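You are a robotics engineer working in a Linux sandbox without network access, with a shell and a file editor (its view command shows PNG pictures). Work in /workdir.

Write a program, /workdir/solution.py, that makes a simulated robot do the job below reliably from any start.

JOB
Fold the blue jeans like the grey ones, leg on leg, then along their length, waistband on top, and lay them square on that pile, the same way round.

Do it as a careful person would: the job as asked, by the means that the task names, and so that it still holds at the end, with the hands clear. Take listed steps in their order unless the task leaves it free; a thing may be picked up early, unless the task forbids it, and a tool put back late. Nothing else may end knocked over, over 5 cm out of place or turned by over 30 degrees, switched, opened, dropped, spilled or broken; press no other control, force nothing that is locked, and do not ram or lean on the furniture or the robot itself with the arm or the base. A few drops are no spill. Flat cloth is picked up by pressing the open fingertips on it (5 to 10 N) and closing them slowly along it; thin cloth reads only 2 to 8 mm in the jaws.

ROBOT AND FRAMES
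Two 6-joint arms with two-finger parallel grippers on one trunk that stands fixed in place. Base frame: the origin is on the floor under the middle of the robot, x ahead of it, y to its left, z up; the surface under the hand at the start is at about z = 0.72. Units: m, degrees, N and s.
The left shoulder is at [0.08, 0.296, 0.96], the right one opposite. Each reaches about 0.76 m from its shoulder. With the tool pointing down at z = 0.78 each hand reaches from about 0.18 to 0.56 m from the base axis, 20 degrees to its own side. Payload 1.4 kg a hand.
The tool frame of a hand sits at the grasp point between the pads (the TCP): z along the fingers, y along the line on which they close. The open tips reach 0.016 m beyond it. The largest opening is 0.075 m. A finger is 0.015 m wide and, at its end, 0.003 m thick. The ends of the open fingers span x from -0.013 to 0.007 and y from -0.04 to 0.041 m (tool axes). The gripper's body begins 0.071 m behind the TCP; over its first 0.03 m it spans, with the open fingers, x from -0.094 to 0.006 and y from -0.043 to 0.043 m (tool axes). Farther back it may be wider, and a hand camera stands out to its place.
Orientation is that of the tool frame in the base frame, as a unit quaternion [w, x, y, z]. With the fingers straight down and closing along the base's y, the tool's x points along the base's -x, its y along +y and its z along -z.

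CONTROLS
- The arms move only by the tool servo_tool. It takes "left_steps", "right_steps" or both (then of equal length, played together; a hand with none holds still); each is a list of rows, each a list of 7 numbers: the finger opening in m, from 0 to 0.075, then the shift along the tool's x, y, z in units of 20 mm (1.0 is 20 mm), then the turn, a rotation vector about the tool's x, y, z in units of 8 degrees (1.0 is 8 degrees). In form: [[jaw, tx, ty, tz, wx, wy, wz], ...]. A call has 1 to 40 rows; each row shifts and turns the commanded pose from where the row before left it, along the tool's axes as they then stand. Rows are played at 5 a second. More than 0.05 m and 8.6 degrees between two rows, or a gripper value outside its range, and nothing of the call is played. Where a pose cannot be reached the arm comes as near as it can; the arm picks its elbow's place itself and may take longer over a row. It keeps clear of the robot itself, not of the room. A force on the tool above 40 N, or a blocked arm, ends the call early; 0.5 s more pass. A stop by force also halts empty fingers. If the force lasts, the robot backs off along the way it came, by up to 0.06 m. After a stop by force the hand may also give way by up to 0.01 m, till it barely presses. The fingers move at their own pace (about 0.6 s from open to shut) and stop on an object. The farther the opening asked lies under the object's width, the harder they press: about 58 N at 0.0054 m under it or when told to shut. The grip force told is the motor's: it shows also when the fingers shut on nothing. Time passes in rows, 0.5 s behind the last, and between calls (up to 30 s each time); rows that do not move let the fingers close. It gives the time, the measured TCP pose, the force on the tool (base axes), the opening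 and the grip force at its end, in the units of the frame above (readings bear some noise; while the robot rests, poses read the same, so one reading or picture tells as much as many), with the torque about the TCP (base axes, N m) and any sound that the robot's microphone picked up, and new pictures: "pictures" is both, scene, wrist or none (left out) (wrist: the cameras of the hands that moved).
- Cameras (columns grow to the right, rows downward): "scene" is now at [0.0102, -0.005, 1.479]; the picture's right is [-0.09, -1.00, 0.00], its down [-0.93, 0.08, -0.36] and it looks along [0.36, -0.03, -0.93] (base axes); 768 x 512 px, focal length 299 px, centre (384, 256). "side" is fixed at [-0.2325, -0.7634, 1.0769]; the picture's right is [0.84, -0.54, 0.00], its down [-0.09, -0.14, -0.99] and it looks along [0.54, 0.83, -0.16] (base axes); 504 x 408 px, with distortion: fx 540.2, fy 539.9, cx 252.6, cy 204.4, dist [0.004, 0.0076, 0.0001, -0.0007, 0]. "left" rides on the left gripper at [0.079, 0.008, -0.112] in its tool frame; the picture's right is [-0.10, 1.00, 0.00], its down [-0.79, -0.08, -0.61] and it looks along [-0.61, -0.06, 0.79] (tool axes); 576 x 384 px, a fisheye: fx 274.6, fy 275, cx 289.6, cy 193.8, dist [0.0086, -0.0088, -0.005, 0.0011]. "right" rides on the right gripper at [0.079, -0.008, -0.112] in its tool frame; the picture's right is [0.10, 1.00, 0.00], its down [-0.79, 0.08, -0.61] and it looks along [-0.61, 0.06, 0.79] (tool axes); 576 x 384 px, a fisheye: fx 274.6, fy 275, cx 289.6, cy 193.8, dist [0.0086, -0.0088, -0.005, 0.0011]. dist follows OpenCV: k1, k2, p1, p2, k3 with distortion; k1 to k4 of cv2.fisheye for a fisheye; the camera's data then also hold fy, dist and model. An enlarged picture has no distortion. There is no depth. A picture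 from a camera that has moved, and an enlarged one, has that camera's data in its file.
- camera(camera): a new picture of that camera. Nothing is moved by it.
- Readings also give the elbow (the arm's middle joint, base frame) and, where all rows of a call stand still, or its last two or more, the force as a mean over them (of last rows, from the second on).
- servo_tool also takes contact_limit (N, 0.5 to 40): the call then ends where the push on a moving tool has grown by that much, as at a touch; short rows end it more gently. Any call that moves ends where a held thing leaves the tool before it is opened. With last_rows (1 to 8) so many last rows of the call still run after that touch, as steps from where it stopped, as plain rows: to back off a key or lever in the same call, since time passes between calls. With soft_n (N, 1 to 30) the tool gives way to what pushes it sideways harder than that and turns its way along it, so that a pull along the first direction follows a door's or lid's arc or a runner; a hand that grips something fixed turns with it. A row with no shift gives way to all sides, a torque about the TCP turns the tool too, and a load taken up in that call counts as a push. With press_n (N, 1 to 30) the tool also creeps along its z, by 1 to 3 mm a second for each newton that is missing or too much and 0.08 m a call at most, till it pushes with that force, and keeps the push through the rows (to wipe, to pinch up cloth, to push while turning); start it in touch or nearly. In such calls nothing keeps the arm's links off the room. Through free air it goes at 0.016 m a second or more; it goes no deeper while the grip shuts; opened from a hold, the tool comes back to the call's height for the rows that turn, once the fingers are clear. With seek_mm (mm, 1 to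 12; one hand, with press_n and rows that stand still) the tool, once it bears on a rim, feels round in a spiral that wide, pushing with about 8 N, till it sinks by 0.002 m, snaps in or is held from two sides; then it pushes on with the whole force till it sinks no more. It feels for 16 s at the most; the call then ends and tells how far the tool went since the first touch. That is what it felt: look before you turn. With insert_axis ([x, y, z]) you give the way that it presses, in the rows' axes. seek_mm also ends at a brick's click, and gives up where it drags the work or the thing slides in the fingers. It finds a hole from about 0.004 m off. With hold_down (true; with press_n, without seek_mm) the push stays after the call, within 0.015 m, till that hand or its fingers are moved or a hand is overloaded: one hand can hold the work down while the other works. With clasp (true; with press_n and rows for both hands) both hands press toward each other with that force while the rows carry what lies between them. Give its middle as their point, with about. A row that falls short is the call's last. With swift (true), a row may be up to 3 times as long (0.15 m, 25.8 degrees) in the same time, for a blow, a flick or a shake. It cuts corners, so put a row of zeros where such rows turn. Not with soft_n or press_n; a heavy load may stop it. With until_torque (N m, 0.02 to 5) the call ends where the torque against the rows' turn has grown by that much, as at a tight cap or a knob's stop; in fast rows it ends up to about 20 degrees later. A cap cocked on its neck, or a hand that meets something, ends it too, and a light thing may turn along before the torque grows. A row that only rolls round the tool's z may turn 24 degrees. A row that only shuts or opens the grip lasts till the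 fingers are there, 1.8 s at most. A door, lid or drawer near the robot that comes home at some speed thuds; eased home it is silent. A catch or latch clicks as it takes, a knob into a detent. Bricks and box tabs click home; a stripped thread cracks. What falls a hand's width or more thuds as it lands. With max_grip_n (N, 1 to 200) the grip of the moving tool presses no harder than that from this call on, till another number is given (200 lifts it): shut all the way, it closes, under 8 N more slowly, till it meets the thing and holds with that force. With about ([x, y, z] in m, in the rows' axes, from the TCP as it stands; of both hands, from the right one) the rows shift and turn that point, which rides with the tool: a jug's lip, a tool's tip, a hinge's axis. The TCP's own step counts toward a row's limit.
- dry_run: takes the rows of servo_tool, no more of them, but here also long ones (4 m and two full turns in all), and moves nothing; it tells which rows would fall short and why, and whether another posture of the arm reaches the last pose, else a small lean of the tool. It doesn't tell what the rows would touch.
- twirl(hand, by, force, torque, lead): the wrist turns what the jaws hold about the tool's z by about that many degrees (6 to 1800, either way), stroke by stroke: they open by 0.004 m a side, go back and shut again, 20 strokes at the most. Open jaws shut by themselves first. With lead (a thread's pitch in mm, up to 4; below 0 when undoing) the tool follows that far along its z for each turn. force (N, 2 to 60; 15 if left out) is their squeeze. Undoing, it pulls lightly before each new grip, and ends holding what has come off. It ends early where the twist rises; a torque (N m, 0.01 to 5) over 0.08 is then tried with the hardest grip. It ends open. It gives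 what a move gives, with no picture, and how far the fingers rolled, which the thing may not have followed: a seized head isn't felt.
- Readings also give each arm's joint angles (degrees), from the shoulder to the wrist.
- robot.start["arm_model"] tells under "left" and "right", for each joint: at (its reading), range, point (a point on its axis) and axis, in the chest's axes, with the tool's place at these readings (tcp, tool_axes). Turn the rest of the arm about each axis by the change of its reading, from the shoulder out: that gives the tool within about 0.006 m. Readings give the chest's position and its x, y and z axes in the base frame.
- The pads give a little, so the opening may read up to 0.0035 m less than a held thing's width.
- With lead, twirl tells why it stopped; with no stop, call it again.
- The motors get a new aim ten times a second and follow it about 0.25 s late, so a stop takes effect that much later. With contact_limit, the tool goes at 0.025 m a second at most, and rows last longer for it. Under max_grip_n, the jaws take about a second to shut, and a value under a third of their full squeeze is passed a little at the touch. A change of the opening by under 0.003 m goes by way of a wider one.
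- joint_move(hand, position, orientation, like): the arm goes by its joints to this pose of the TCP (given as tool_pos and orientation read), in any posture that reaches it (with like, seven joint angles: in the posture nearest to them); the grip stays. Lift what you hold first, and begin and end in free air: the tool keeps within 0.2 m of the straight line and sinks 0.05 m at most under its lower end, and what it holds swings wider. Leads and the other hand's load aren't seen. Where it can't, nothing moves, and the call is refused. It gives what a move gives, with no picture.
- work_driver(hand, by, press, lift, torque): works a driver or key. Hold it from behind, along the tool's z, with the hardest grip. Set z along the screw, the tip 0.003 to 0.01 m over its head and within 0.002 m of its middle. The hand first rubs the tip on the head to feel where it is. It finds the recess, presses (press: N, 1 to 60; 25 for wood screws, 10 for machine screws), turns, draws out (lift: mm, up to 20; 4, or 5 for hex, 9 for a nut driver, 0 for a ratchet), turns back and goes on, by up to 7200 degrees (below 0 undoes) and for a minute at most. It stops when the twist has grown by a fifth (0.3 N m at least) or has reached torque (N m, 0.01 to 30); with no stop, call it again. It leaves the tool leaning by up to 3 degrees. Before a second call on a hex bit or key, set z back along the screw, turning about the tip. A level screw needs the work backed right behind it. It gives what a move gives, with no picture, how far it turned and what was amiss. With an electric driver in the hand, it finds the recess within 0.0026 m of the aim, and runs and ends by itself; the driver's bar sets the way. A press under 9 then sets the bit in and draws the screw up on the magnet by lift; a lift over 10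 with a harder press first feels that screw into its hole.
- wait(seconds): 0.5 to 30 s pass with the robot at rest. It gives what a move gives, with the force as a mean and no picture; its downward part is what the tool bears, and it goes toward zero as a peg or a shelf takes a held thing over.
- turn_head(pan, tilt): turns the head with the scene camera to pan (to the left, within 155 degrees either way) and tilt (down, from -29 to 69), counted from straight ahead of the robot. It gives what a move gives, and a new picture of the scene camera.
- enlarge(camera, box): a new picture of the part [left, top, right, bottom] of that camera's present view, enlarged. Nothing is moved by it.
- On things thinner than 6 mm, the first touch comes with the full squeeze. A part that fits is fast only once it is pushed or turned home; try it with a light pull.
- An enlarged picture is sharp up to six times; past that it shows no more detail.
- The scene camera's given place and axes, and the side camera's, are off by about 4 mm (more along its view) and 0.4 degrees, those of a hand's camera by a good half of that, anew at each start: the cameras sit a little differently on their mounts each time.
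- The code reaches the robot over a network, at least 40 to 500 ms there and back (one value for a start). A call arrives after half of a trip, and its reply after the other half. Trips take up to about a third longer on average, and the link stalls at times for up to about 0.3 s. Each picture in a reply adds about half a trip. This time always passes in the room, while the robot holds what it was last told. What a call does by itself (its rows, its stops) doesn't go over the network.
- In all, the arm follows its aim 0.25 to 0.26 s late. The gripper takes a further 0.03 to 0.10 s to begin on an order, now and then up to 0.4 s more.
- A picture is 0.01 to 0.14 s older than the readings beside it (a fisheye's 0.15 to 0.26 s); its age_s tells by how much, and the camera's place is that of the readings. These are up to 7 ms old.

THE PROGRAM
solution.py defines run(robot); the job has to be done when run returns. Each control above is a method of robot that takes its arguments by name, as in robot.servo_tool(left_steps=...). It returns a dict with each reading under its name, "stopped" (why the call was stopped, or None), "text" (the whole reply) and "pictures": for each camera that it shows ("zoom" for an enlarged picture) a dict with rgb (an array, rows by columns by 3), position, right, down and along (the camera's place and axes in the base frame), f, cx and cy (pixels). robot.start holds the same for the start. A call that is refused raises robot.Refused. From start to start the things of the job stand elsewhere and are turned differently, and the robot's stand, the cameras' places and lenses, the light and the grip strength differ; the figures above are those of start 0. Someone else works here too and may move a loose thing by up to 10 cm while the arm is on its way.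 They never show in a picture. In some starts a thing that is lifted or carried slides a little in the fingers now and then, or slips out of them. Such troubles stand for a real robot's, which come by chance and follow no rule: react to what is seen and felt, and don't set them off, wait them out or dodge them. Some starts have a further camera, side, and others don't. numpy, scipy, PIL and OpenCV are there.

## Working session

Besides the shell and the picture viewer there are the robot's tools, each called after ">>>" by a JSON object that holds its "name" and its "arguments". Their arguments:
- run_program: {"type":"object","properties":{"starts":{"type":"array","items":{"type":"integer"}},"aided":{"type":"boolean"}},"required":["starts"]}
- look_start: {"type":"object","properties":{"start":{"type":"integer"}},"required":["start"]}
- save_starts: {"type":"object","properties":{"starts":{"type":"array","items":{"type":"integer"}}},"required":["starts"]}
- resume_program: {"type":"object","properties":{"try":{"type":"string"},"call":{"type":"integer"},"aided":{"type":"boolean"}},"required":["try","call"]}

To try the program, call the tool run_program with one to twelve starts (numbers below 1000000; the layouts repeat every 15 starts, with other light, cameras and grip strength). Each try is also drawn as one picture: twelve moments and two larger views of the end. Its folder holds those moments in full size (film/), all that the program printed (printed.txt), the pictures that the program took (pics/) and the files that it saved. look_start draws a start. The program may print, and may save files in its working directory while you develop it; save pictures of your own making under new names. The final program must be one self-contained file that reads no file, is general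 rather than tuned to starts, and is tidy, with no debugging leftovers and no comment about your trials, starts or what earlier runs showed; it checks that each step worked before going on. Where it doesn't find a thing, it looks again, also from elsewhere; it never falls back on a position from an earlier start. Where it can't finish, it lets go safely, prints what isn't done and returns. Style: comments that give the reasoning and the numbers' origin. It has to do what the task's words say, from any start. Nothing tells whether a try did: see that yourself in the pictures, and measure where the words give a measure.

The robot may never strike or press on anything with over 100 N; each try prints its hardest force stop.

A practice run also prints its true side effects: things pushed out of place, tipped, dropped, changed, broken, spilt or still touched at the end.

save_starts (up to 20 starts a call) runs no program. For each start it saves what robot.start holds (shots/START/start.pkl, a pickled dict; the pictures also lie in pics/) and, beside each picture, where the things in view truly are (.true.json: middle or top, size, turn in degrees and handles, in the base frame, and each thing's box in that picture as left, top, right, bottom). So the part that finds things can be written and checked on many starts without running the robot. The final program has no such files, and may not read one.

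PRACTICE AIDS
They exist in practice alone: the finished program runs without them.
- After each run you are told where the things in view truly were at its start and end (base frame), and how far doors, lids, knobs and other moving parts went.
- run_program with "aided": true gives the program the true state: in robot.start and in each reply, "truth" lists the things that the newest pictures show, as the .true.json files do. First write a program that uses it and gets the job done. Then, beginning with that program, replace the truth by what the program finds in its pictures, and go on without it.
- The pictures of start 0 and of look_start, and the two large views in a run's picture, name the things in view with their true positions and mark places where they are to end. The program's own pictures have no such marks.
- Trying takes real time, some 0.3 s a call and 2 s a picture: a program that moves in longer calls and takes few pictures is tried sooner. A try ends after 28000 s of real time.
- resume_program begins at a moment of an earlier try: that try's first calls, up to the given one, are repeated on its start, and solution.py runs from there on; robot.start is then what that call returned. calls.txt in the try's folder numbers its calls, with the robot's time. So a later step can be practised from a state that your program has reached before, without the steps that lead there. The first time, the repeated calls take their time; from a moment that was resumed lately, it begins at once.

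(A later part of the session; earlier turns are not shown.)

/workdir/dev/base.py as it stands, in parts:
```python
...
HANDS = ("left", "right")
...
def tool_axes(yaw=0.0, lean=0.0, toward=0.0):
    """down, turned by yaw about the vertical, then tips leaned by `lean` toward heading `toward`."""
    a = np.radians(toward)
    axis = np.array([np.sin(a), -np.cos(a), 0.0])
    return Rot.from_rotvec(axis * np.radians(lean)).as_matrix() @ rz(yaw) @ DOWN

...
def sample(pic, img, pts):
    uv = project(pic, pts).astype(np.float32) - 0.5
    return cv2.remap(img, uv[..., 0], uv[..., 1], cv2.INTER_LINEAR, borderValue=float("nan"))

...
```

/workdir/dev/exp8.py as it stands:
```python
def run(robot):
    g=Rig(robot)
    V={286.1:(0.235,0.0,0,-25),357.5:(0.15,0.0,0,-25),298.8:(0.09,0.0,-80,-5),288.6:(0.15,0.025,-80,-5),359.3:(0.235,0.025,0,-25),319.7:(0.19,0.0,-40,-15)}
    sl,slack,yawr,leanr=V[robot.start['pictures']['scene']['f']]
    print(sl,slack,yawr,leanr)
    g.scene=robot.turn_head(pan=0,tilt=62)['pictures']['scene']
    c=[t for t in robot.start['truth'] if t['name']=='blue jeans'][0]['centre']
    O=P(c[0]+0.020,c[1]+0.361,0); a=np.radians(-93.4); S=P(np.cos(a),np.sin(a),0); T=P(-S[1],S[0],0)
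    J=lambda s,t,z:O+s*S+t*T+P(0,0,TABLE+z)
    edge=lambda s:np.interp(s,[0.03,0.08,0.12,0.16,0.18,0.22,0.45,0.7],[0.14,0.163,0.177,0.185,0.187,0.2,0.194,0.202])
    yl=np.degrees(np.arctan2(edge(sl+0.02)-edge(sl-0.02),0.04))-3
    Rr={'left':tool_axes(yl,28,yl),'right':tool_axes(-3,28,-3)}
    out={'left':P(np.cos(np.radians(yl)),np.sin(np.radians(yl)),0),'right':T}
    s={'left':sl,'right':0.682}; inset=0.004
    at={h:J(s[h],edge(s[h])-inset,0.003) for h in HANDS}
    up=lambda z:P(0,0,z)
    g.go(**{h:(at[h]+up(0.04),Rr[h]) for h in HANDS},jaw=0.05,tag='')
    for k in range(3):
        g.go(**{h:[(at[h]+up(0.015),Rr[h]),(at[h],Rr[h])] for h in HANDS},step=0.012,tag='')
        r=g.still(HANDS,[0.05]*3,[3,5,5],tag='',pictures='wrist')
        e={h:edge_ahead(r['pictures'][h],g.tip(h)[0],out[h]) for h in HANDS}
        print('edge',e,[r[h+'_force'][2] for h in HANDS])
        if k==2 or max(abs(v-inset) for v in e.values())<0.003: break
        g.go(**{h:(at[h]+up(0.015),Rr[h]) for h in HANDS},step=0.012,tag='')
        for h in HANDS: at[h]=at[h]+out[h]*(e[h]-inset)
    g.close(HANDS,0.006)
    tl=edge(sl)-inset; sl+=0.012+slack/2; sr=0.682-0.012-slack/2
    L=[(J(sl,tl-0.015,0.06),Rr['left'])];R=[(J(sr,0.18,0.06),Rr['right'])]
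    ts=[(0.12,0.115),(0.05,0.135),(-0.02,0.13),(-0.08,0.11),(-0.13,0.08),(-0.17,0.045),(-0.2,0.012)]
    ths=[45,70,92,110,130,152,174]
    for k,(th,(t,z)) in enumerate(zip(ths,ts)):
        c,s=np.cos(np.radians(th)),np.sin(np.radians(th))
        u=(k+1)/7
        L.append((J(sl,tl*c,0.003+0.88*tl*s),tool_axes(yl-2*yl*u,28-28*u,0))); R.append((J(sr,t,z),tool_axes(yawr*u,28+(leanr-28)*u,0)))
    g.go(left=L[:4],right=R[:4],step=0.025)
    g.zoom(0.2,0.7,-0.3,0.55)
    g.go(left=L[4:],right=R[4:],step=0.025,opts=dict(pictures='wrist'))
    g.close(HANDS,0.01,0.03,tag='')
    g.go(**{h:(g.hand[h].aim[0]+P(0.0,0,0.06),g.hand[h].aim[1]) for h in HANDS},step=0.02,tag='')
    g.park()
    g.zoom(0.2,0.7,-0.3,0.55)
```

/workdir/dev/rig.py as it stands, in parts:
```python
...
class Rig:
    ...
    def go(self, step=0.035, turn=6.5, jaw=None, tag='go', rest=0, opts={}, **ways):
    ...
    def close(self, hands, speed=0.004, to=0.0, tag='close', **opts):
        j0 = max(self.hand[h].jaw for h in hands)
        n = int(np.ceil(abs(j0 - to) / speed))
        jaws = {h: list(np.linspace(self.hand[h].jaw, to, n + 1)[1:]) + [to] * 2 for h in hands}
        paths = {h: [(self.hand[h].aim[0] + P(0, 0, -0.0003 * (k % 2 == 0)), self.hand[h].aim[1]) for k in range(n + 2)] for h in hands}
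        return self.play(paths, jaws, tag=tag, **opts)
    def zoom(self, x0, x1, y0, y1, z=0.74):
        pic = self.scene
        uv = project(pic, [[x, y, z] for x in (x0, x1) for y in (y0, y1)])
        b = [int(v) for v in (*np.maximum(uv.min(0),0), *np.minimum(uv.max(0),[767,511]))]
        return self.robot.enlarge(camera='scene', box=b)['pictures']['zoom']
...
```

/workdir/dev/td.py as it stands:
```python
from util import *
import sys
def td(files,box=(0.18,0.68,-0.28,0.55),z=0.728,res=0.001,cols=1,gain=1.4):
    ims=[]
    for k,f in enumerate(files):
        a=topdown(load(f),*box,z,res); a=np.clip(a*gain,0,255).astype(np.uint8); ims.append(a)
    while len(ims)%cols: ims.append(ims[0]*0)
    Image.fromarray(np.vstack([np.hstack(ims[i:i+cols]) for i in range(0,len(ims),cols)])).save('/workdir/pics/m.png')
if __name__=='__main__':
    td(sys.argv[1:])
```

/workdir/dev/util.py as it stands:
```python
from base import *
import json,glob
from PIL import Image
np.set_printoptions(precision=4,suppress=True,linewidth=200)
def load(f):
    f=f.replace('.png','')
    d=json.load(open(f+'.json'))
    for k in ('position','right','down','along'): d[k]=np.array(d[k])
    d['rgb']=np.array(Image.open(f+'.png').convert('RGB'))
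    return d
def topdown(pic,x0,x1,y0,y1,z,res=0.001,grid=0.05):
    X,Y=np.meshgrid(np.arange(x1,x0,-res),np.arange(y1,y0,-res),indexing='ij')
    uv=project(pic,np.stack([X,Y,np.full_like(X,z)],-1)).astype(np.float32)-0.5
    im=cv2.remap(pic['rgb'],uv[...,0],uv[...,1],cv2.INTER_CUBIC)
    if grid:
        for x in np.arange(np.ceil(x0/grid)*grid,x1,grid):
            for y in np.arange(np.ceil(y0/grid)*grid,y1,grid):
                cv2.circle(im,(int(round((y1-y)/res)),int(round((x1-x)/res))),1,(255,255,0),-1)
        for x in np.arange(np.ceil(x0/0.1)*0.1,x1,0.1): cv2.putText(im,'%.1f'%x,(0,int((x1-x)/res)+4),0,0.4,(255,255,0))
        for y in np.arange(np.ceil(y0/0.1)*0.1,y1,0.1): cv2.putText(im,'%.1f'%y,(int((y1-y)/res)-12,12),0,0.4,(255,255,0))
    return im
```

View /workdir/pics/m.png

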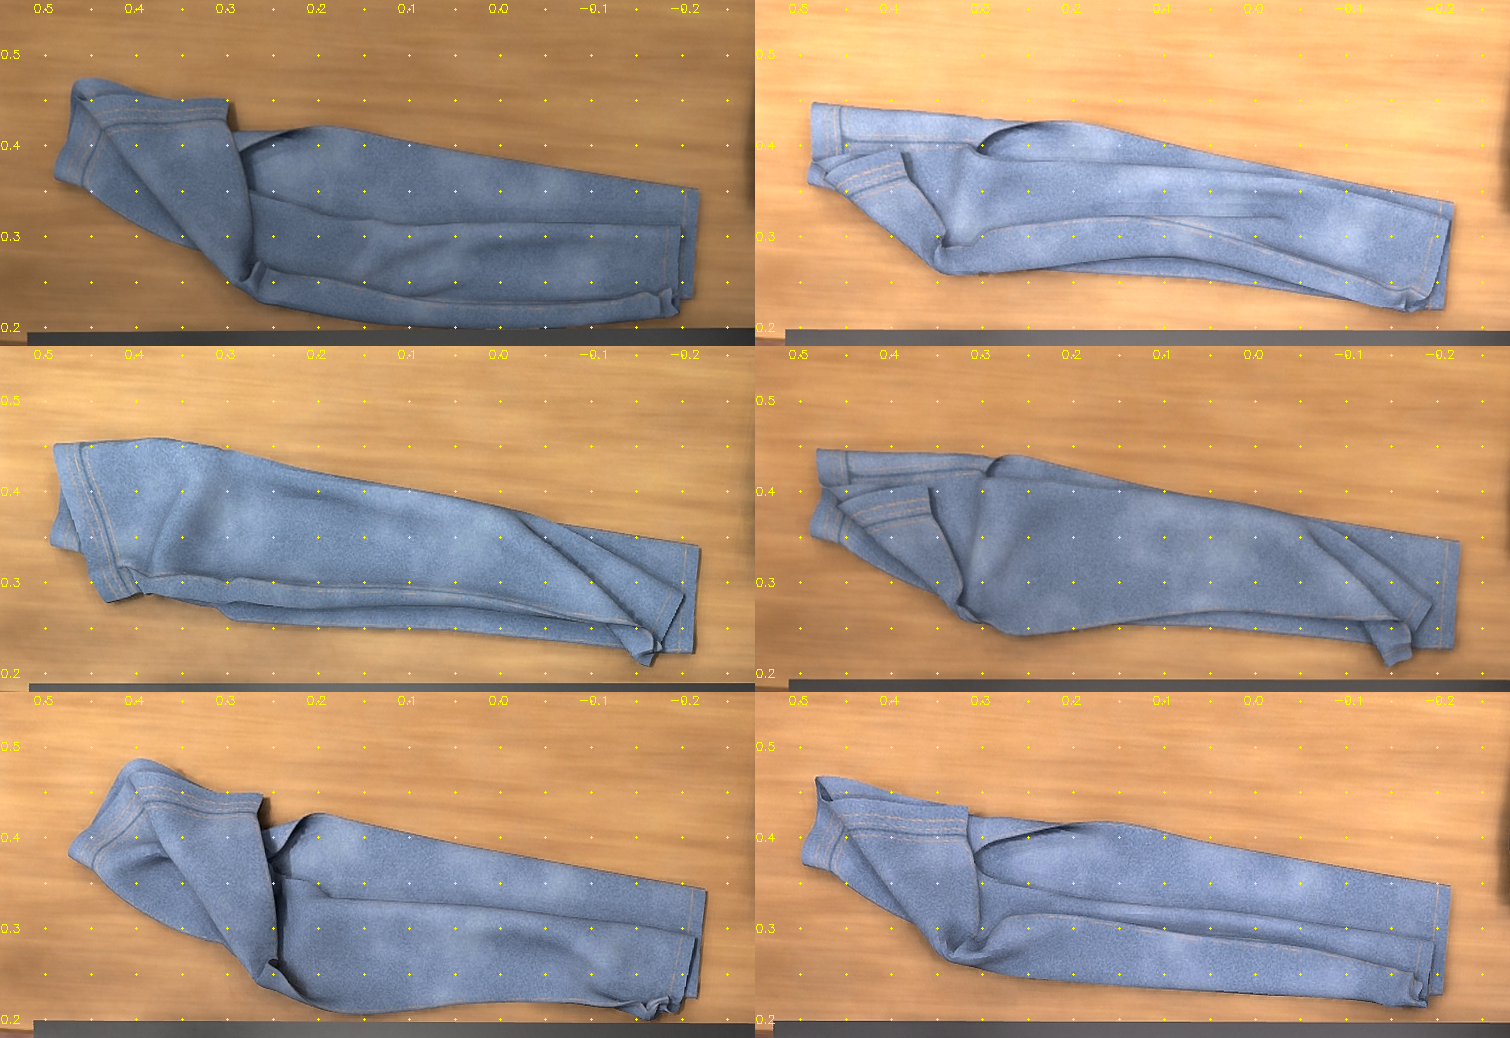

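```bash
cd /workdir/dev; python3 - <<'EOF'
s=open('exp8.py').read()
a=s.index("    V={"); b=s.index("    g.scene")
s=s[:a]+'''    V={286.1:(0.03,0.025,0,-25,1),357.5:(0.06,0.025,0,-25,1),298.8:(0.09,0.03,0,-25,1),288.6:(0.06,0.05,0,-10,1),359.3:(0.03,0.05,25,-20,1),319.7:(0.06,0.03,25,-20,0)}
    sl,slack,yawr,leanr,back=V[robot.start['pictures']['scene']['f']]
    print(sl,slack,yawr,leanr,back)
'''+s[b:]
s=s.replace("[0.03,0.08,0.12,0.16,0.18,0.22,0.45,0.7],[0.14,","[0.03,0.08,0.12,0.16,0.18,0.22,0.45,0.7],[0.139,")
a=s.index("    tl=edge(sl)"); b=s.index("    g.go(left=L[:4]")
s=s[:a]+'''    tl=edge(sl)-inset; sl0=sl; sr0=0.682
    SL=lambda u:sl0+(0.006+slack*0.3)*(1-back*max(0,(u-0.7)/0.3)); SR=lambda u:sr0-(0.018+slack*0.7)*(1-0.7*back*max(0,(u-0.7)/0.3))
    L=[(J(SL(0),tl-0.02,0.05),Rr['left'])];R=[(J(SR(0),0.175,0.06),Rr['right'])]
    ts=[(0.12,0.115),(0.05,0.135),(-0.02,0.125),(-0.07,0.105),(-0.115,0.075),(-0.15,0.045),(-0.178,0.014)]
    ths=[45,70,92,110,130,152,174]
    for k,(th,(t,z)) in enumerate(zip(ths,ts)):
        c,s=np.cos(np.radians(th)),np.sin(np.radians(th))
        u=(k+1)/7
        rl=tl-0.012-0.012*u
        L.append((J(SL(u),rl*c,0.003+0.95*rl*s),tool_axes(yl-2*yl*u,28-18*u,0))); R.append((J(SR(u),t,z),tool_axes(yawr*u,28+(leanr-28)*u,0)))
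'''+s[b:]
s=s.replace("g.close(HANDS,0.006)","r=g.close(HANDS,0.006,tag='');print('w',r['left_gripper_width'],r['right_gripper_width'])").replace("right=R[:4],step=0.025","right=R[:4],tag='',step=0.025").replace("right=R[4:],step","right=R[4:],tag='',step").replace("print('edge',e,","print('edge',np.round(list(e.values()),4),")
open('exp8.py','w').write(s)
EOF
cat base.py rig.py exp8.py > ../solution.py
cat > last.py <<'EOF'
from td import *
import os,re
# last.py idx cols res x0 x1 y0 y1 [run]
idx=int(sys.argv[1]); cols=int(sys.argv[2]); res=float(sys.argv[3]); box=tuple(map(float,sys.argv[4:8]))
R=sys.argv[8] if len(sys.argv)>8 else sorted(os.listdir('/workdir/runs'))[-1][:3]
ds=sorted(glob.glob(f'/workdir/runs/{R}_*'),key=lambda d:int(re.findall(r'start(\d+)',d)[0]))
print([os.path.basename(d) for d in ds])
td([sorted(glob.glob(d+'/pics/*zoom.png'))[idx] for d in ds],box=box,cols=cols,res=res)
EOF
```

```text
(no output)
```

>>> {"name": "run_program", "arguments": {"starts": [4,19,34,49,64,79], "aided": true}}

```text
start 4: the program ran to its end; ended at 28 s after 12 calls; force stops 0; side effects: none; picture: runs/012_start4/film.png
truly, at the start (base frame, m): blue jeans middle [0.452, 0.129, 0.724]; folded grey jeans middle [0.423, -0.393, 0.76], turned -100.0 degrees; folded grey jeans middle [0.432, -0.394, 0.733], turned -102.0 degrees
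truly, at the end (base frame, m): blue jeans middle [0.381, 0.118, 0.727]; gold baseball topper middle [0.226, -0.846, 0.763], turned 45.0 degrees; gold acorn nut middle [0.322, -0.842, 0.74], turned 45.0 degrees; folded grey jeans middle [0.423, -0.393, 0.76], turned -100.0 degrees; folded grey jeans middle [0.432, -0.394, 0.733], turned -102.0 degrees
0.03 0.025 0 -25 1
edge [0.004 0.004] [10.4, 8.5]
w 0.0 0.0037

start 19: the program ran to its end; ended at 30 s after 15 calls; force stops 0; side effects: none; picture: runs/012_start19/film.png
truly, at the start (base frame, m): blue jeans middle [0.452, 0.129, 0.724]
truly, at the end (base frame, m): blue jeans middle [0.339, 0.133, 0.729]; gold baseball topper middle [0.226, -0.846, 0.763], turned 45.0 degrees; gold acorn nut middle [0.322, -0.842, 0.74], turned 45.0 degrees; folded grey jeans middle [0.423, -0.394, 0.76], turned -100.0 degrees; folded grey jeans middle [0.432, -0.394, 0.733], turned -102.0 degrees
0.06 0.025 0 -25 1
edge [-0.0015  0.007 ] [10.0, 10.3]
edge [0.003  0.0055] [10.7, 6.5]
w 0.001 0.0033

start 34: the program ran to its end; ended at 27 s after 12 calls; force stops 0; side effects: none; picture: runs/012_start34/film.png
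truly, at the start (base frame, m): blue jeans middle [0.452, 0.129, 0.724]; folded grey jeans middle [0.423, -0.394, 0.76], turned -100.0 degrees
truly, at the end (base frame, m): blue jeans middle [0.339, 0.135, 0.73]; gold baseball topper middle [0.226, -0.846, 0.763], turned 45.0 degrees; gold acorn nut middle [0.322, -0.842, 0.74], turned 45.0 degrees; folded grey jeans middle [0.423, -0.394, 0.76], turned -100.0 degrees; folded grey jeans middle [0.432, -0.394, 0.733], turned -102.0 degrees
0.09 0.03 0 -25 1
edge [0.0055 0.004 ] [9.6, 8.2]
w 0.0011 0.003

start 49: the program ran to its end; ended at 39 s after 18 calls; force stops 0; side effects: none; picture: runs/012_start49/film.png
truly, at the start (base frame, m): blue jeans middle [0.452, 0.129, 0.724]
truly, at the end (base frame, m): blue jeans middle [0.381, 0.119, 0.726]; gold baseball topper middle [0.226, -0.846, 0.763], turned 45.0 degrees; gold acorn nut middle [0.322, -0.842, 0.74], turned 45.0 degrees; folded grey jeans middle [0.423, -0.394, 0.76], turned -100.0 degrees; folded grey jeans middle [0.432, -0.394, 0.733], turned -102.0 degrees
0.06 0.05 0 -10 1
edge [0.011  0.0055] [10.0, 9.3]
edge [0.0005 0.005 ] [10.0, 6.8]
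edge [0.002 0.   ] [11.6, 8.3]
w 0.001 0.0054

start 64: the program ran to its end; ended at 31 s after 18 calls; force stops 0; side effects: none; picture: runs/012_start64/film.png
truly, at the start (base frame, m): blue jeans middle [0.452, 0.129, 0.724]
truly, at the end (base frame, m): blue jeans middle [0.377, 0.112, 0.727]; gold baseball topper middle [0.226, -0.846, 0.763], turned 45.0 degrees; gold acorn nut middle [0.322, -0.842, 0.74], turned 45.0 degrees; folded grey jeans middle [0.423, -0.394, 0.76], turned -100.0 degrees; folded grey jeans middle [0.432, -0.394, 0.733], turned -102.0 degrees
0.03 0.05 25 -20 1
edge [0.003  0.0115] [10.9, 8.9]
edge [0.003  0.0075] [10.8, 8.4]
edge [0.003 0.001] [11.1, 7.4]
w 0.0 0.0043

start 79: the program ran to its end; ended at 37 s after 18 calls; force stops 0; side effects: none; picture: runs/012_start79/film.png
truly, at the start (base frame, m): blue jeans middle [0.452, 0.129, 0.724]; folded grey jeans middle [0.423, -0.394, 0.76], turned -100.0 degrees; folded grey jeans middle [0.432, -0.394, 0.733], turned -102.0 degrees
truly, at the end (base frame, m): blue jeans middle [0.346, 0.138, 0.731]; gold baseball topper middle [0.226, -0.846, 0.763], turned 45.0 degrees; gold acorn nut middle [0.322, -0.842, 0.74], turned 45.0 degrees; folded grey jeans middle [0.423, -0.394, 0.76], turned -100.0 degrees; folded grey jeans middle [0.432, -0.394, 0.733], turned -102.0 degrees
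0.06 0.03 25 -20 0
edge [0.001  0.0005] [10.4, 9.7]
edge [0.001 0.007] [10.7, 8.4]
edge [0.014  0.0055] [11.2, 8.9]
w 0.002 0.0032
```

```bash
cd /workdir/dev; python3 last.py -1 2 0.0011 0.18 0.52 -0.28 0.55
```

```text
['012_start4', '012_start19', '012_start34', '012_start49', '012_start64', '012_start79']
```

View /workdir/pics/m.png

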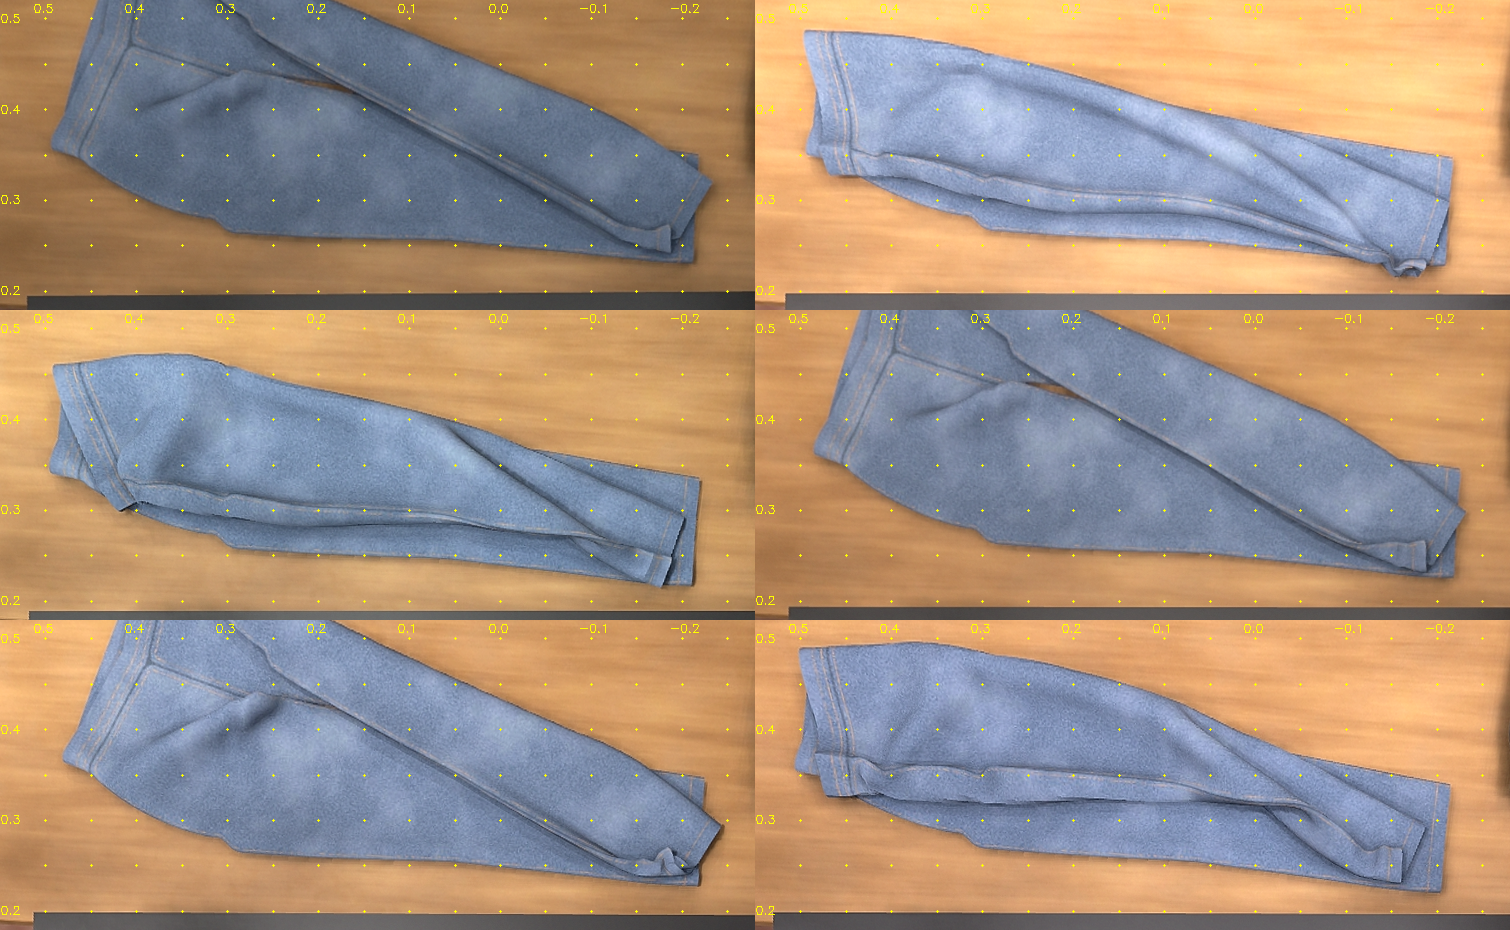

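```bash
cd /workdir/dev; cat > colors.py <<'EOF'
from util import *
import pickle
piles={}
for s in list(range(15))+[19,34,49,64,79]:
    d=pickle.load(open(f'../shots/{s}/start.pkl','rb'))
    c=json.load(open(f'../shots/{s}/pics/000_scene.true.json'))['things'][0]['centre']
    out=[]
    for cam in ('scene','right'):
        pic=d['pictures'][cam]
        f=cv2.GaussianBlur(pic['rgb'].astype(np.float32),(0,0),0.7)+3
        br=np.log(f[...,2]/f[...,0]); gm=np.log(f[...,1]**2/f[...,0]/f[...,2])
        def st(x0,x1,y0,y1,z):
            X,Y=np.meshgrid(np.arange(x0,x1,.002),np.arange(y0,y1,.002))
            pts=np.stack([X+c[0],Y+c[1],X*0+z],-1)
            return [sample(pic,i,pts).ravel() for i in (br,gm,f.mean(2))]
        w=st(-0.05,0.03,-0.3,-0.15,0.72); b=st(-0.17,-0.1,-0.3,0.1,0.725)
        q=lambda v:np.nanpercentile(v,[10,50,90]).round(2)
        g=st(-0.08,0.02,-0.5,-0.46,0.774)
        out.append('%s wood %s %3.0f blue %s %3.0f'%(cam[0],q(w[0]),np.nanmedian(w[2]),q(b[0]),np.nanmedian(b[2]))+(' grey %s %3.0f'%(q(g[0]),np.nanmedian(g[2])) if cam=='right' else ''))
    print(s,*out)
EOF
python3 colors.py
```

```text
0 s wood [-0.8  -0.77 -0.27] 106 blue [0.2  0.23 0.26] 100 r wood [-0.81 -0.79 -0.75] 117 blue [0.18 0.21 0.24] 109 grey [-0.06 -0.04 -0.02]  86
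1 s wood [-0.73 -0.7  -0.5 ] 115 blue [0.27 0.3  0.32] 102 r wood [-0.79 -0.76 -0.72] 104 blue [0.21 0.24 0.26]  95 grey [-0.05 -0.01  0.01]  78
2 s wood [-0.69 -0.66 -0.51]  93 blue [0.33 0.36 0.37]  97 r wood [-0.7  -0.68 -0.65]  98 blue [0.3  0.33 0.35]  98 grey [0.04 0.06 0.09]  72
3 s wood [-0.75 -0.72 -0.09] 100 blue [0.25 0.28 0.3 ]  91 r wood [-0.86 -0.83 -0.29] 101 blue [0.14 0.18 0.2 ]  93 grey [-0.12 -0.09 -0.05]  74
4 s wood [-0.72 -0.1  -0.03]  37 blue [0.25 0.3  0.32]  67 r wood [-0.95 -0.92 -0.35]  97 blue [0.06 0.09 0.12]  81 grey [-0.19 -0.17 -0.16]  62
5 s wood [-0.81 -0.77 -0.17] 108 blue [0.18 0.21 0.23] 103 r wood [-0.77 -0.75 -0.72] 112 blue [0.22 0.25 0.27] 105 grey [-0.04 -0.02 -0.01]  74
6 s wood [-0.78 -0.76 -0.73] 107 blue [0.22 0.25 0.28]  92 r wood [-0.74 -0.72 -0.69] 108 blue [0.24 0.27 0.29]  97 grey [0.   0.02 0.04]  76
7 s wood [-0.81 -0.77 -0.16] 106 blue [0.19 0.22 0.24] 106 r wood [-0.86 -0.83 -0.8 ] 103 blue [0.16 0.19 0.21] 104 grey [-0.11 -0.07 -0.04]  80
8 s wood [-0.66 -0.15 -0.12]  49 blue [0.11 0.18 0.21]  79 r wood [-0.81 -0.76 -0.18]  93 blue [0.2  0.23 0.26]  83 grey [-0.01  0.01  0.03]  75
9 s wood [-0.84 -0.66 -0.08]  67 blue [0.22 0.26 0.27]  95 r wood [-0.85 -0.81 -0.16]  77 blue [0.21 0.25 0.27] 102 grey [-0.06 -0.03  0.01]  69
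10 s wood [-0.76 -0.74 -0.2 ]  95 blue [0.23 0.26 0.29]  93 r wood [-0.73 -0.7  -0.26]  91 blue [0.29 0.33 0.35]  91 grey [0.04 0.06 0.07]  65
11 s wood [-0.59  0.03  0.07]  63 blue [0.19 0.37 0.4 ] 108 r wood [-0.68 -0.62 -0.09] 129 blue [0.3  0.33 0.36] 121 grey [0.07 0.09 0.11] 102
12 s wood [-0.66 -0.63 -0.09] 103 blue [0.33 0.36 0.38]  89 r wood [-0.71 -0.68 -0.65] 111 blue [0.28 0.31 0.33]  99 grey [0.01 0.05 0.08]  85
13 s wood [-0.78 -0.76 -0.64] 137 blue [0.18 0.21 0.24] 122 r wood [-0.71 -0.69 -0.66] 157 blue [0.23 0.27 0.29] 149 grey [-0.02  0.01  0.05] 105
14 s wood [-0.8  -0.76 -0.14]  94 blue [0.2  0.23 0.25]  93 r wood [-0.87 -0.84 -0.74]  95 blue [0.14 0.18 0.19]  94 grey [-0.1  -0.08 -0.05]  76
19 s wood [-0.73 -0.66 -0.07] 120 blue [0.22 0.27 0.3 ] 111 r wood [-0.69 -0.64 -0.09] 129 blue [0.29 0.33 0.35] 118 grey [0.06 0.07 0.08]  93
34 s wood [-0.72 -0.11 -0.01]  59 blue [0.24 0.31 0.33]  91 r wood [-0.73 -0.69 -0.06]  78 blue [0.29 0.32 0.34]  92 grey [0.03 0.05 0.07]  60
49 s wood [-0.76 -0.57 -0.1 ]  79 blue [0.21 0.25 0.27]  83 r wood [-0.77 -0.72 -0.14]  95 blue [0.25 0.28 0.3 ]  84 grey [0.   0.02 0.03]  71
64 s wood [-0.76 -0.11 -0.03]  54 blue [0.23 0.28 0.3 ]  86 r wood [-0.76 -0.72 -0.08]  78 blue [0.27 0.3  0.32]  91 grey [0.01 0.02 0.03]  60
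79 s wood [-0.67 -0.06 -0.03]  55 blue [0.25 0.29 0.32]  93 r wood [-0.72 -0.69 -0.12] 120 blue [0.27 0.31 0.33] 103 grey [0.04 0.05 0.07]  82
```

```bash
cd /workdir; ls . dev runs; cat dev/base.py dev/rig.py
```

```text
.:
dev
pics
runs
shots
solution.py
start0

dev:
base.py
colors.py
exp1.py
exp2.py
exp3.py
exp4.py
exp5.py
exp6.py
exp7.py
exp8.py
fitarm.py
fitarm2.py
fitarm3.py
handcal.py
last.py
mont.py
reach.py
rig.py
show.sh
td.py
template.npy
util.py

runs:
002_start11
003_start4
004_start4
005_start4
006_start4
006_start6
006_start8
007_start4
008_start4
009_start4
009_start6
011_start19
011_start34
011_start4
011_start49
011_start64
011_start79
012_start19
012_start34
012_start4
012_start49
012_start64
012_start79
import time
import numpy as np
import cv2
from scipy.spatial.transform import Rotation as Rot, Slerp
from scipy.optimize import least_squares

HANDS = ("left", "right")
DOWN = np.diag([-1.0, 1.0, -1.0])

def rot_of(q):
    return Rot.from_quat([q[1], q[2], q[3], q[0]]).as_matrix()

def rz(deg):
    return Rot.from_euler("z", deg, degrees=True).as_matrix()

def tool_axes(yaw=0.0, lean=0.0, toward=0.0):
    """down, turned by yaw about the vertical, then tips leaned by `lean` toward heading `toward`."""
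    a = np.radians(toward)
    axis = np.array([np.sin(a), -np.cos(a), 0.0])
    return Rot.from_rotvec(axis * np.radians(lean)).as_matrix() @ rz(yaw) @ DOWN

class Arm:
    def __init__(self, start, hand):
        m = start["arm_model"][hand]
        self.use = [0, 1, 3, 4, 5, 6]
        c = np.array(start["chest position"]); A = np.array(start["chest axes"]).T
        self.at = np.array(m["at"])[self.use]
        self.range = np.array(m["range"])[self.use]
        self.point = np.array(m["point"])[self.use] @ A.T + c
        self.axis = np.array(m["axis"])[self.use] @ A.T
        self.axis /= np.linalg.norm(self.axis, axis=1)[:, None]
        self.tcp = A @ np.array(m["tcp"]) + c
        self.axes = Rot.from_matrix(A @ np.array(m["tool_axes"]).T).as_matrix()
    def fk(self, q, full=False):
        Rs = Rot.from_rotvec(self.axis * np.radians(q - self.at)[:, None]).as_matrix()
        R = np.eye(3); t = np.zeros(3); pts = []; axs = []
        for Ri, p, a in zip(Rs, self.point, self.axis):
            pts.append(R @ p + t); axs.append(R @ a)
            t = t + R @ (p - Ri @ p); R = R @ Ri
        if full:
            return R @ self.tcp + t, R @ self.axes, np.array(pts), np.array(axs)
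        return R @ self.tcp + t, R @ self.axes
    def ik(self, p, R, q0=None, margin=3.0):
        q = np.array(self.at if q0 is None else q0, float)
        lo, hi = self.range[:, 0] + margin, self.range[:, 1] - margin
        for _ in range(80):
            pp, RR, pts, axs = self.fk(q, True)
            e = np.r_[p - pp, 0.2 * Rot.from_matrix(R @ RR.T).as_rotvec()]
            if np.linalg.norm(e) < 2e-4: break
            J = np.r_[np.cross(axs, pp - pts).T, 0.2 * axs.T]
            dq = np.degrees(J.T @ np.linalg.solve(J @ J.T + 1e-4 * np.eye(6), e))
            dq *= min(1, 20 / (np.abs(dq).max() + 1e-9))
            q = np.clip(q + dq, lo, hi)
        return q, np.linalg.norm(e)

def project(pic, pts):
    d = np.asarray(pts, float) - pic["position"]
    x, y, z = d @ np.asarray(pic["right"]), d @ np.asarray(pic["down"]), d @ np.asarray(pic["along"])
    fx, fy = pic["f"], pic.get("fy", pic["f"])
    if pic.get("model") == "fisheye":
        r = np.hypot(x, y) + 1e-12
        th = np.arctan2(r, z); k = pic["dist"]
        s = th * (1 + k[0] * th**2 + k[1] * th**4 + k[2] * th**6 + k[3] * th**8) / r
    else:
        s = 1 / np.maximum(z, 1e-6)
    return np.stack([pic["cx"] + fx * x * s, pic["cy"] + fy * y * s], -1)

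def blueness(rgb):
    f = cv2.GaussianBlur(rgb.astype(np.float32), (0, 0), 0.7) + 3
    return np.log(f[..., 2] / f[..., 0])

def sample(pic, img, pts):
    uv = project(pic, pts).astype(np.float32) - 0.5
    return cv2.remap(img, uv[..., 0], uv[..., 1], cv2.INTER_LINEAR, borderValue=float("nan"))

def edge_ahead(pic, tip, out, half=0.01, span=0.06):
    u = np.arange(-span, span, 0.0005); v = np.linspace(-half, half, 9)
    side = np.cross([0, 0, 1.0], out)
    b = sample(pic, blueness(pic["rgb"]), tip + u[:, None, None] * out + v[None, :, None] * side)
    b = np.nanmedian(b, 1)
    wood = b < -0.3
    cost = np.cumsum(wood) + (np.sum(~wood) - np.cumsum(~wood))
    return u[np.argmin(cost)]

np.set_printoptions(precision=4, suppress=True, linewidth=200)
TABLE = 0.72
TIP = 0.016
LAG = np.array([0.35, 1.35, 1.0, 1.2, 0.6, 1.0])
STIFF = np.array([80.0, 80, 80, 20, 10, 10])
SIDE = {'left': 1, 'right': -1}
def P(*a): return np.array(a, float)
def angle_between(A, B):
    return np.degrees(Rot.from_matrix(A.T @ B).magnitude())
def blend(a, b, t):
    return (a[0] + (b[0] - a[0]) * t, Rot.from_rotvec(Rot.from_matrix(b[1] @ a[1].T).as_rotvec() * t).as_matrix() @ a[1])

class Hand:
    def __init__(self, start, name):
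        self.name = name
        self.arm = Arm(start, name)
        self.sent = (np.array(start[name + "_tool_pos"]), rot_of(start[name + "_orientation"]))
        self.q = np.array(start[name + "_joint angles"])[self.arm.use]
        self.aim = (self.sent[0] + TIP * self.sent[1][:, 2], self.sent[1])
        self.slack = np.zeros(6)
        self.push = np.zeros(3)
        w = start[name + "_gripper_width"]
        self.jaw = 0.0 if start[name + "_grip_force"] > 10 else min(w, 0.075)
    def command(self, pose):
        q, miss = self.arm.ik(pose[0] - TIP * pose[1][:, 2], pose[1], self.q, 5.0)
        if miss > 0.003 and miss > getattr(self,'worst',0)+0.005: self.worst=miss; print('   !! ik miss', self.name, pose[0], round(miss, 4), q.round(0))
        self.slack = np.clip(self.slack + np.clip((q - self.q) / 0.3, -1, 1), -1, 1)
        self.q, self.aim = q, pose
        p, R, pts, axs = self.arm.fk(q, True)
        load = np.degrees(np.cross(axs, pose[0] - pts) @ self.push / STIFF)
        qc = np.clip(q + LAG * self.slack + load, self.arm.range[:, 0] + 1, self.arm.range[:, 1] - 1)
        return self.arm.fk(qc)
    def row(self, pose):
        (p0, R0), self.sent = self.sent, pose
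        return [float(self.jaw), *(R0.T @ (pose[0] - p0) / 0.02).tolist(), *(np.degrees(Rot.from_matrix(R0.T @ pose[1]).as_rotvec()) / 8).tolist()]

class Rig:
    def __init__(self, robot):
        self.robot = robot
        self.last = robot.start
        self.hand = {h: Hand(robot.start, h) for h in HANDS}
    def tip(self, h):
        R = rot_of(self.last[h + "_orientation"])
        return np.array(self.last[h + "_tool_pos"]) + TIP * R[:, 2], R
    def report(self, tag, hands=HANDS):
        r = self.last
        for h in hands:
            p, R = self.tip(h); a = self.hand[h].aim
            print('%-6s t=%.1f %s'%(tag,r['time'],h[0].upper()), p.round(3), 'err', ((p - a[0])*1000).round(0), np.degrees(Rot.from_matrix(R @ a[1].T).as_rotvec()).round(0), 'F', r[h + '_force'], 'w', r[h + '_gripper_width'], r['stopped'] or '')
    def play(self, paths, jaws=None, pushes=None, tag='', **opts):
        rows = {h: [] for h in paths}
        for k in range(len(next(iter(paths.values())))):
            goal = {}
            for h in paths:
                hand = self.hand[h]
                if jaws and h in jaws: hand.jaw = jaws[h][k]
                if pushes and h in pushes: hand.push = pushes[h][k]
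                goal[h] = (hand.sent, hand.command(paths[h][k]))
            n = int(np.ceil(max(max(np.linalg.norm(a[0] - b[0]) / 0.048, angle_between(a[1], b[1]) / 8.3, 1) for a, b in goal.values())))
            for h, (a, b) in goal.items():
                rows[h] += [self.hand[h].row(blend(a, b, (i + 1) / n)) for i in range(n)]
        n = len(next(iter(rows.values())))
        for i in range(0, n, 40):
            self.last = self.robot.servo_tool(**{h + "_steps": r[i:i + 40] for h, r in rows.items()}, **opts)
            extra=[l for l in self.last['text'].split('\n') if not l.startswith(('left_','right_','time','chest','head','left joints','right joints'))]
            if extra: print('   TEXT', extra)
            if self.last["stopped"] or "out of reach" in self.last["text"]:
                for h in paths:
                    hand = self.hand[h]
                    if not self.last["stopped"] and h + " hand out of reach" not in self.last["text"]: continue
                    hand.aim = self.tip(h)
                    hand.sent = (np.array(self.last[h + "_tool_pos"]), hand.aim[1])
                    hand.q = np.array(self.last[h + "_joint angles"])[hand.arm.use]
                    hand.slack = np.zeros(6); hand.push = np.zeros(3)
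                break
        if tag: self.report(tag, paths)
        return self.last
    def go(self, step=0.035, turn=6.5, jaw=None, tag='go', rest=0, opts={}, **ways):
        ways = {h: [self.hand[h].aim] + (w if isinstance(w, list) else [w]) for h, w in ways.items()}
        m = len(next(iter(ways.values())))
        paths = {h: [] for h in ways}
        for k in range(1, m):
            n = max(max(np.linalg.norm(w[k][0] - w[k - 1][0]) / step, angle_between(w[k][1], w[k - 1][1]) / turn) for w in ways.values())
            n = max(1, int(np.ceil(n - 1e-6)))
            for h, w in ways.items():
                paths[h] += [blend(w[k - 1], w[k], (i + 1) / n) for i in range(n)]
        for h in ways:
            paths[h] += paths[h][-1:] * rest
            self.hand[h].push = np.zeros(3)
            if jaw is not None: self.hand[h].jaw = jaw
        return self.play(paths, tag=tag, **opts)
    def still(self, hands, jaws, force=None, tag='still', **opts):
        pushes = None if force is None else {h: [P(0, 0, -f) for f in np.broadcast_to(force, len(jaws))] for h in hands}
        return self.play({h: [self.hand[h].aim] * len(jaws) for h in hands}, {h: jaws for h in hands}, pushes, tag=tag, **opts)
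    def close(self, hands, speed=0.004, to=0.0, tag='close', **opts):
        j0 = max(self.hand[h].jaw for h in hands)
        n = int(np.ceil(abs(j0 - to) / speed))
        jaws = {h: list(np.linspace(self.hand[h].jaw, to, n + 1)[1:]) + [to] * 2 for h in hands}
        paths = {h: [(self.hand[h].aim[0] + P(0, 0, -0.0003 * (k % 2 == 0)), self.hand[h].aim[1]) for k in range(n + 2)] for h in hands}
        return self.play(paths, jaws, tag=tag, **opts)
    def zoom(self, x0, x1, y0, y1, z=0.74):
        pic = self.scene
        uv = project(pic, [[x, y, z] for x in (x0, x1) for y in (y0, y1)])
        b = [int(v) for v in (*np.maximum(uv.min(0),0), *np.minimum(uv.max(0),[767,511]))]
        return self.robot.enlarge(camera='scene', box=b)['pictures']['zoom']
    def park(self, hands=HANDS):
        self.go(tag='', **{h: [(P(0.33,0.45*SIDE[h],0.95), tool_axes(30*SIDE[h])), (P(0.15, 0.58 * SIDE[h], 0.97), tool_axes(65 * SIDE[h]))] for h in hands})
    def unpark(self, hands=HANDS):
        self.go(tag='', **{h: (P(0.33,0.45*SIDE[h],0.95), tool_axes(30*SIDE[h])) for h in hands})
```

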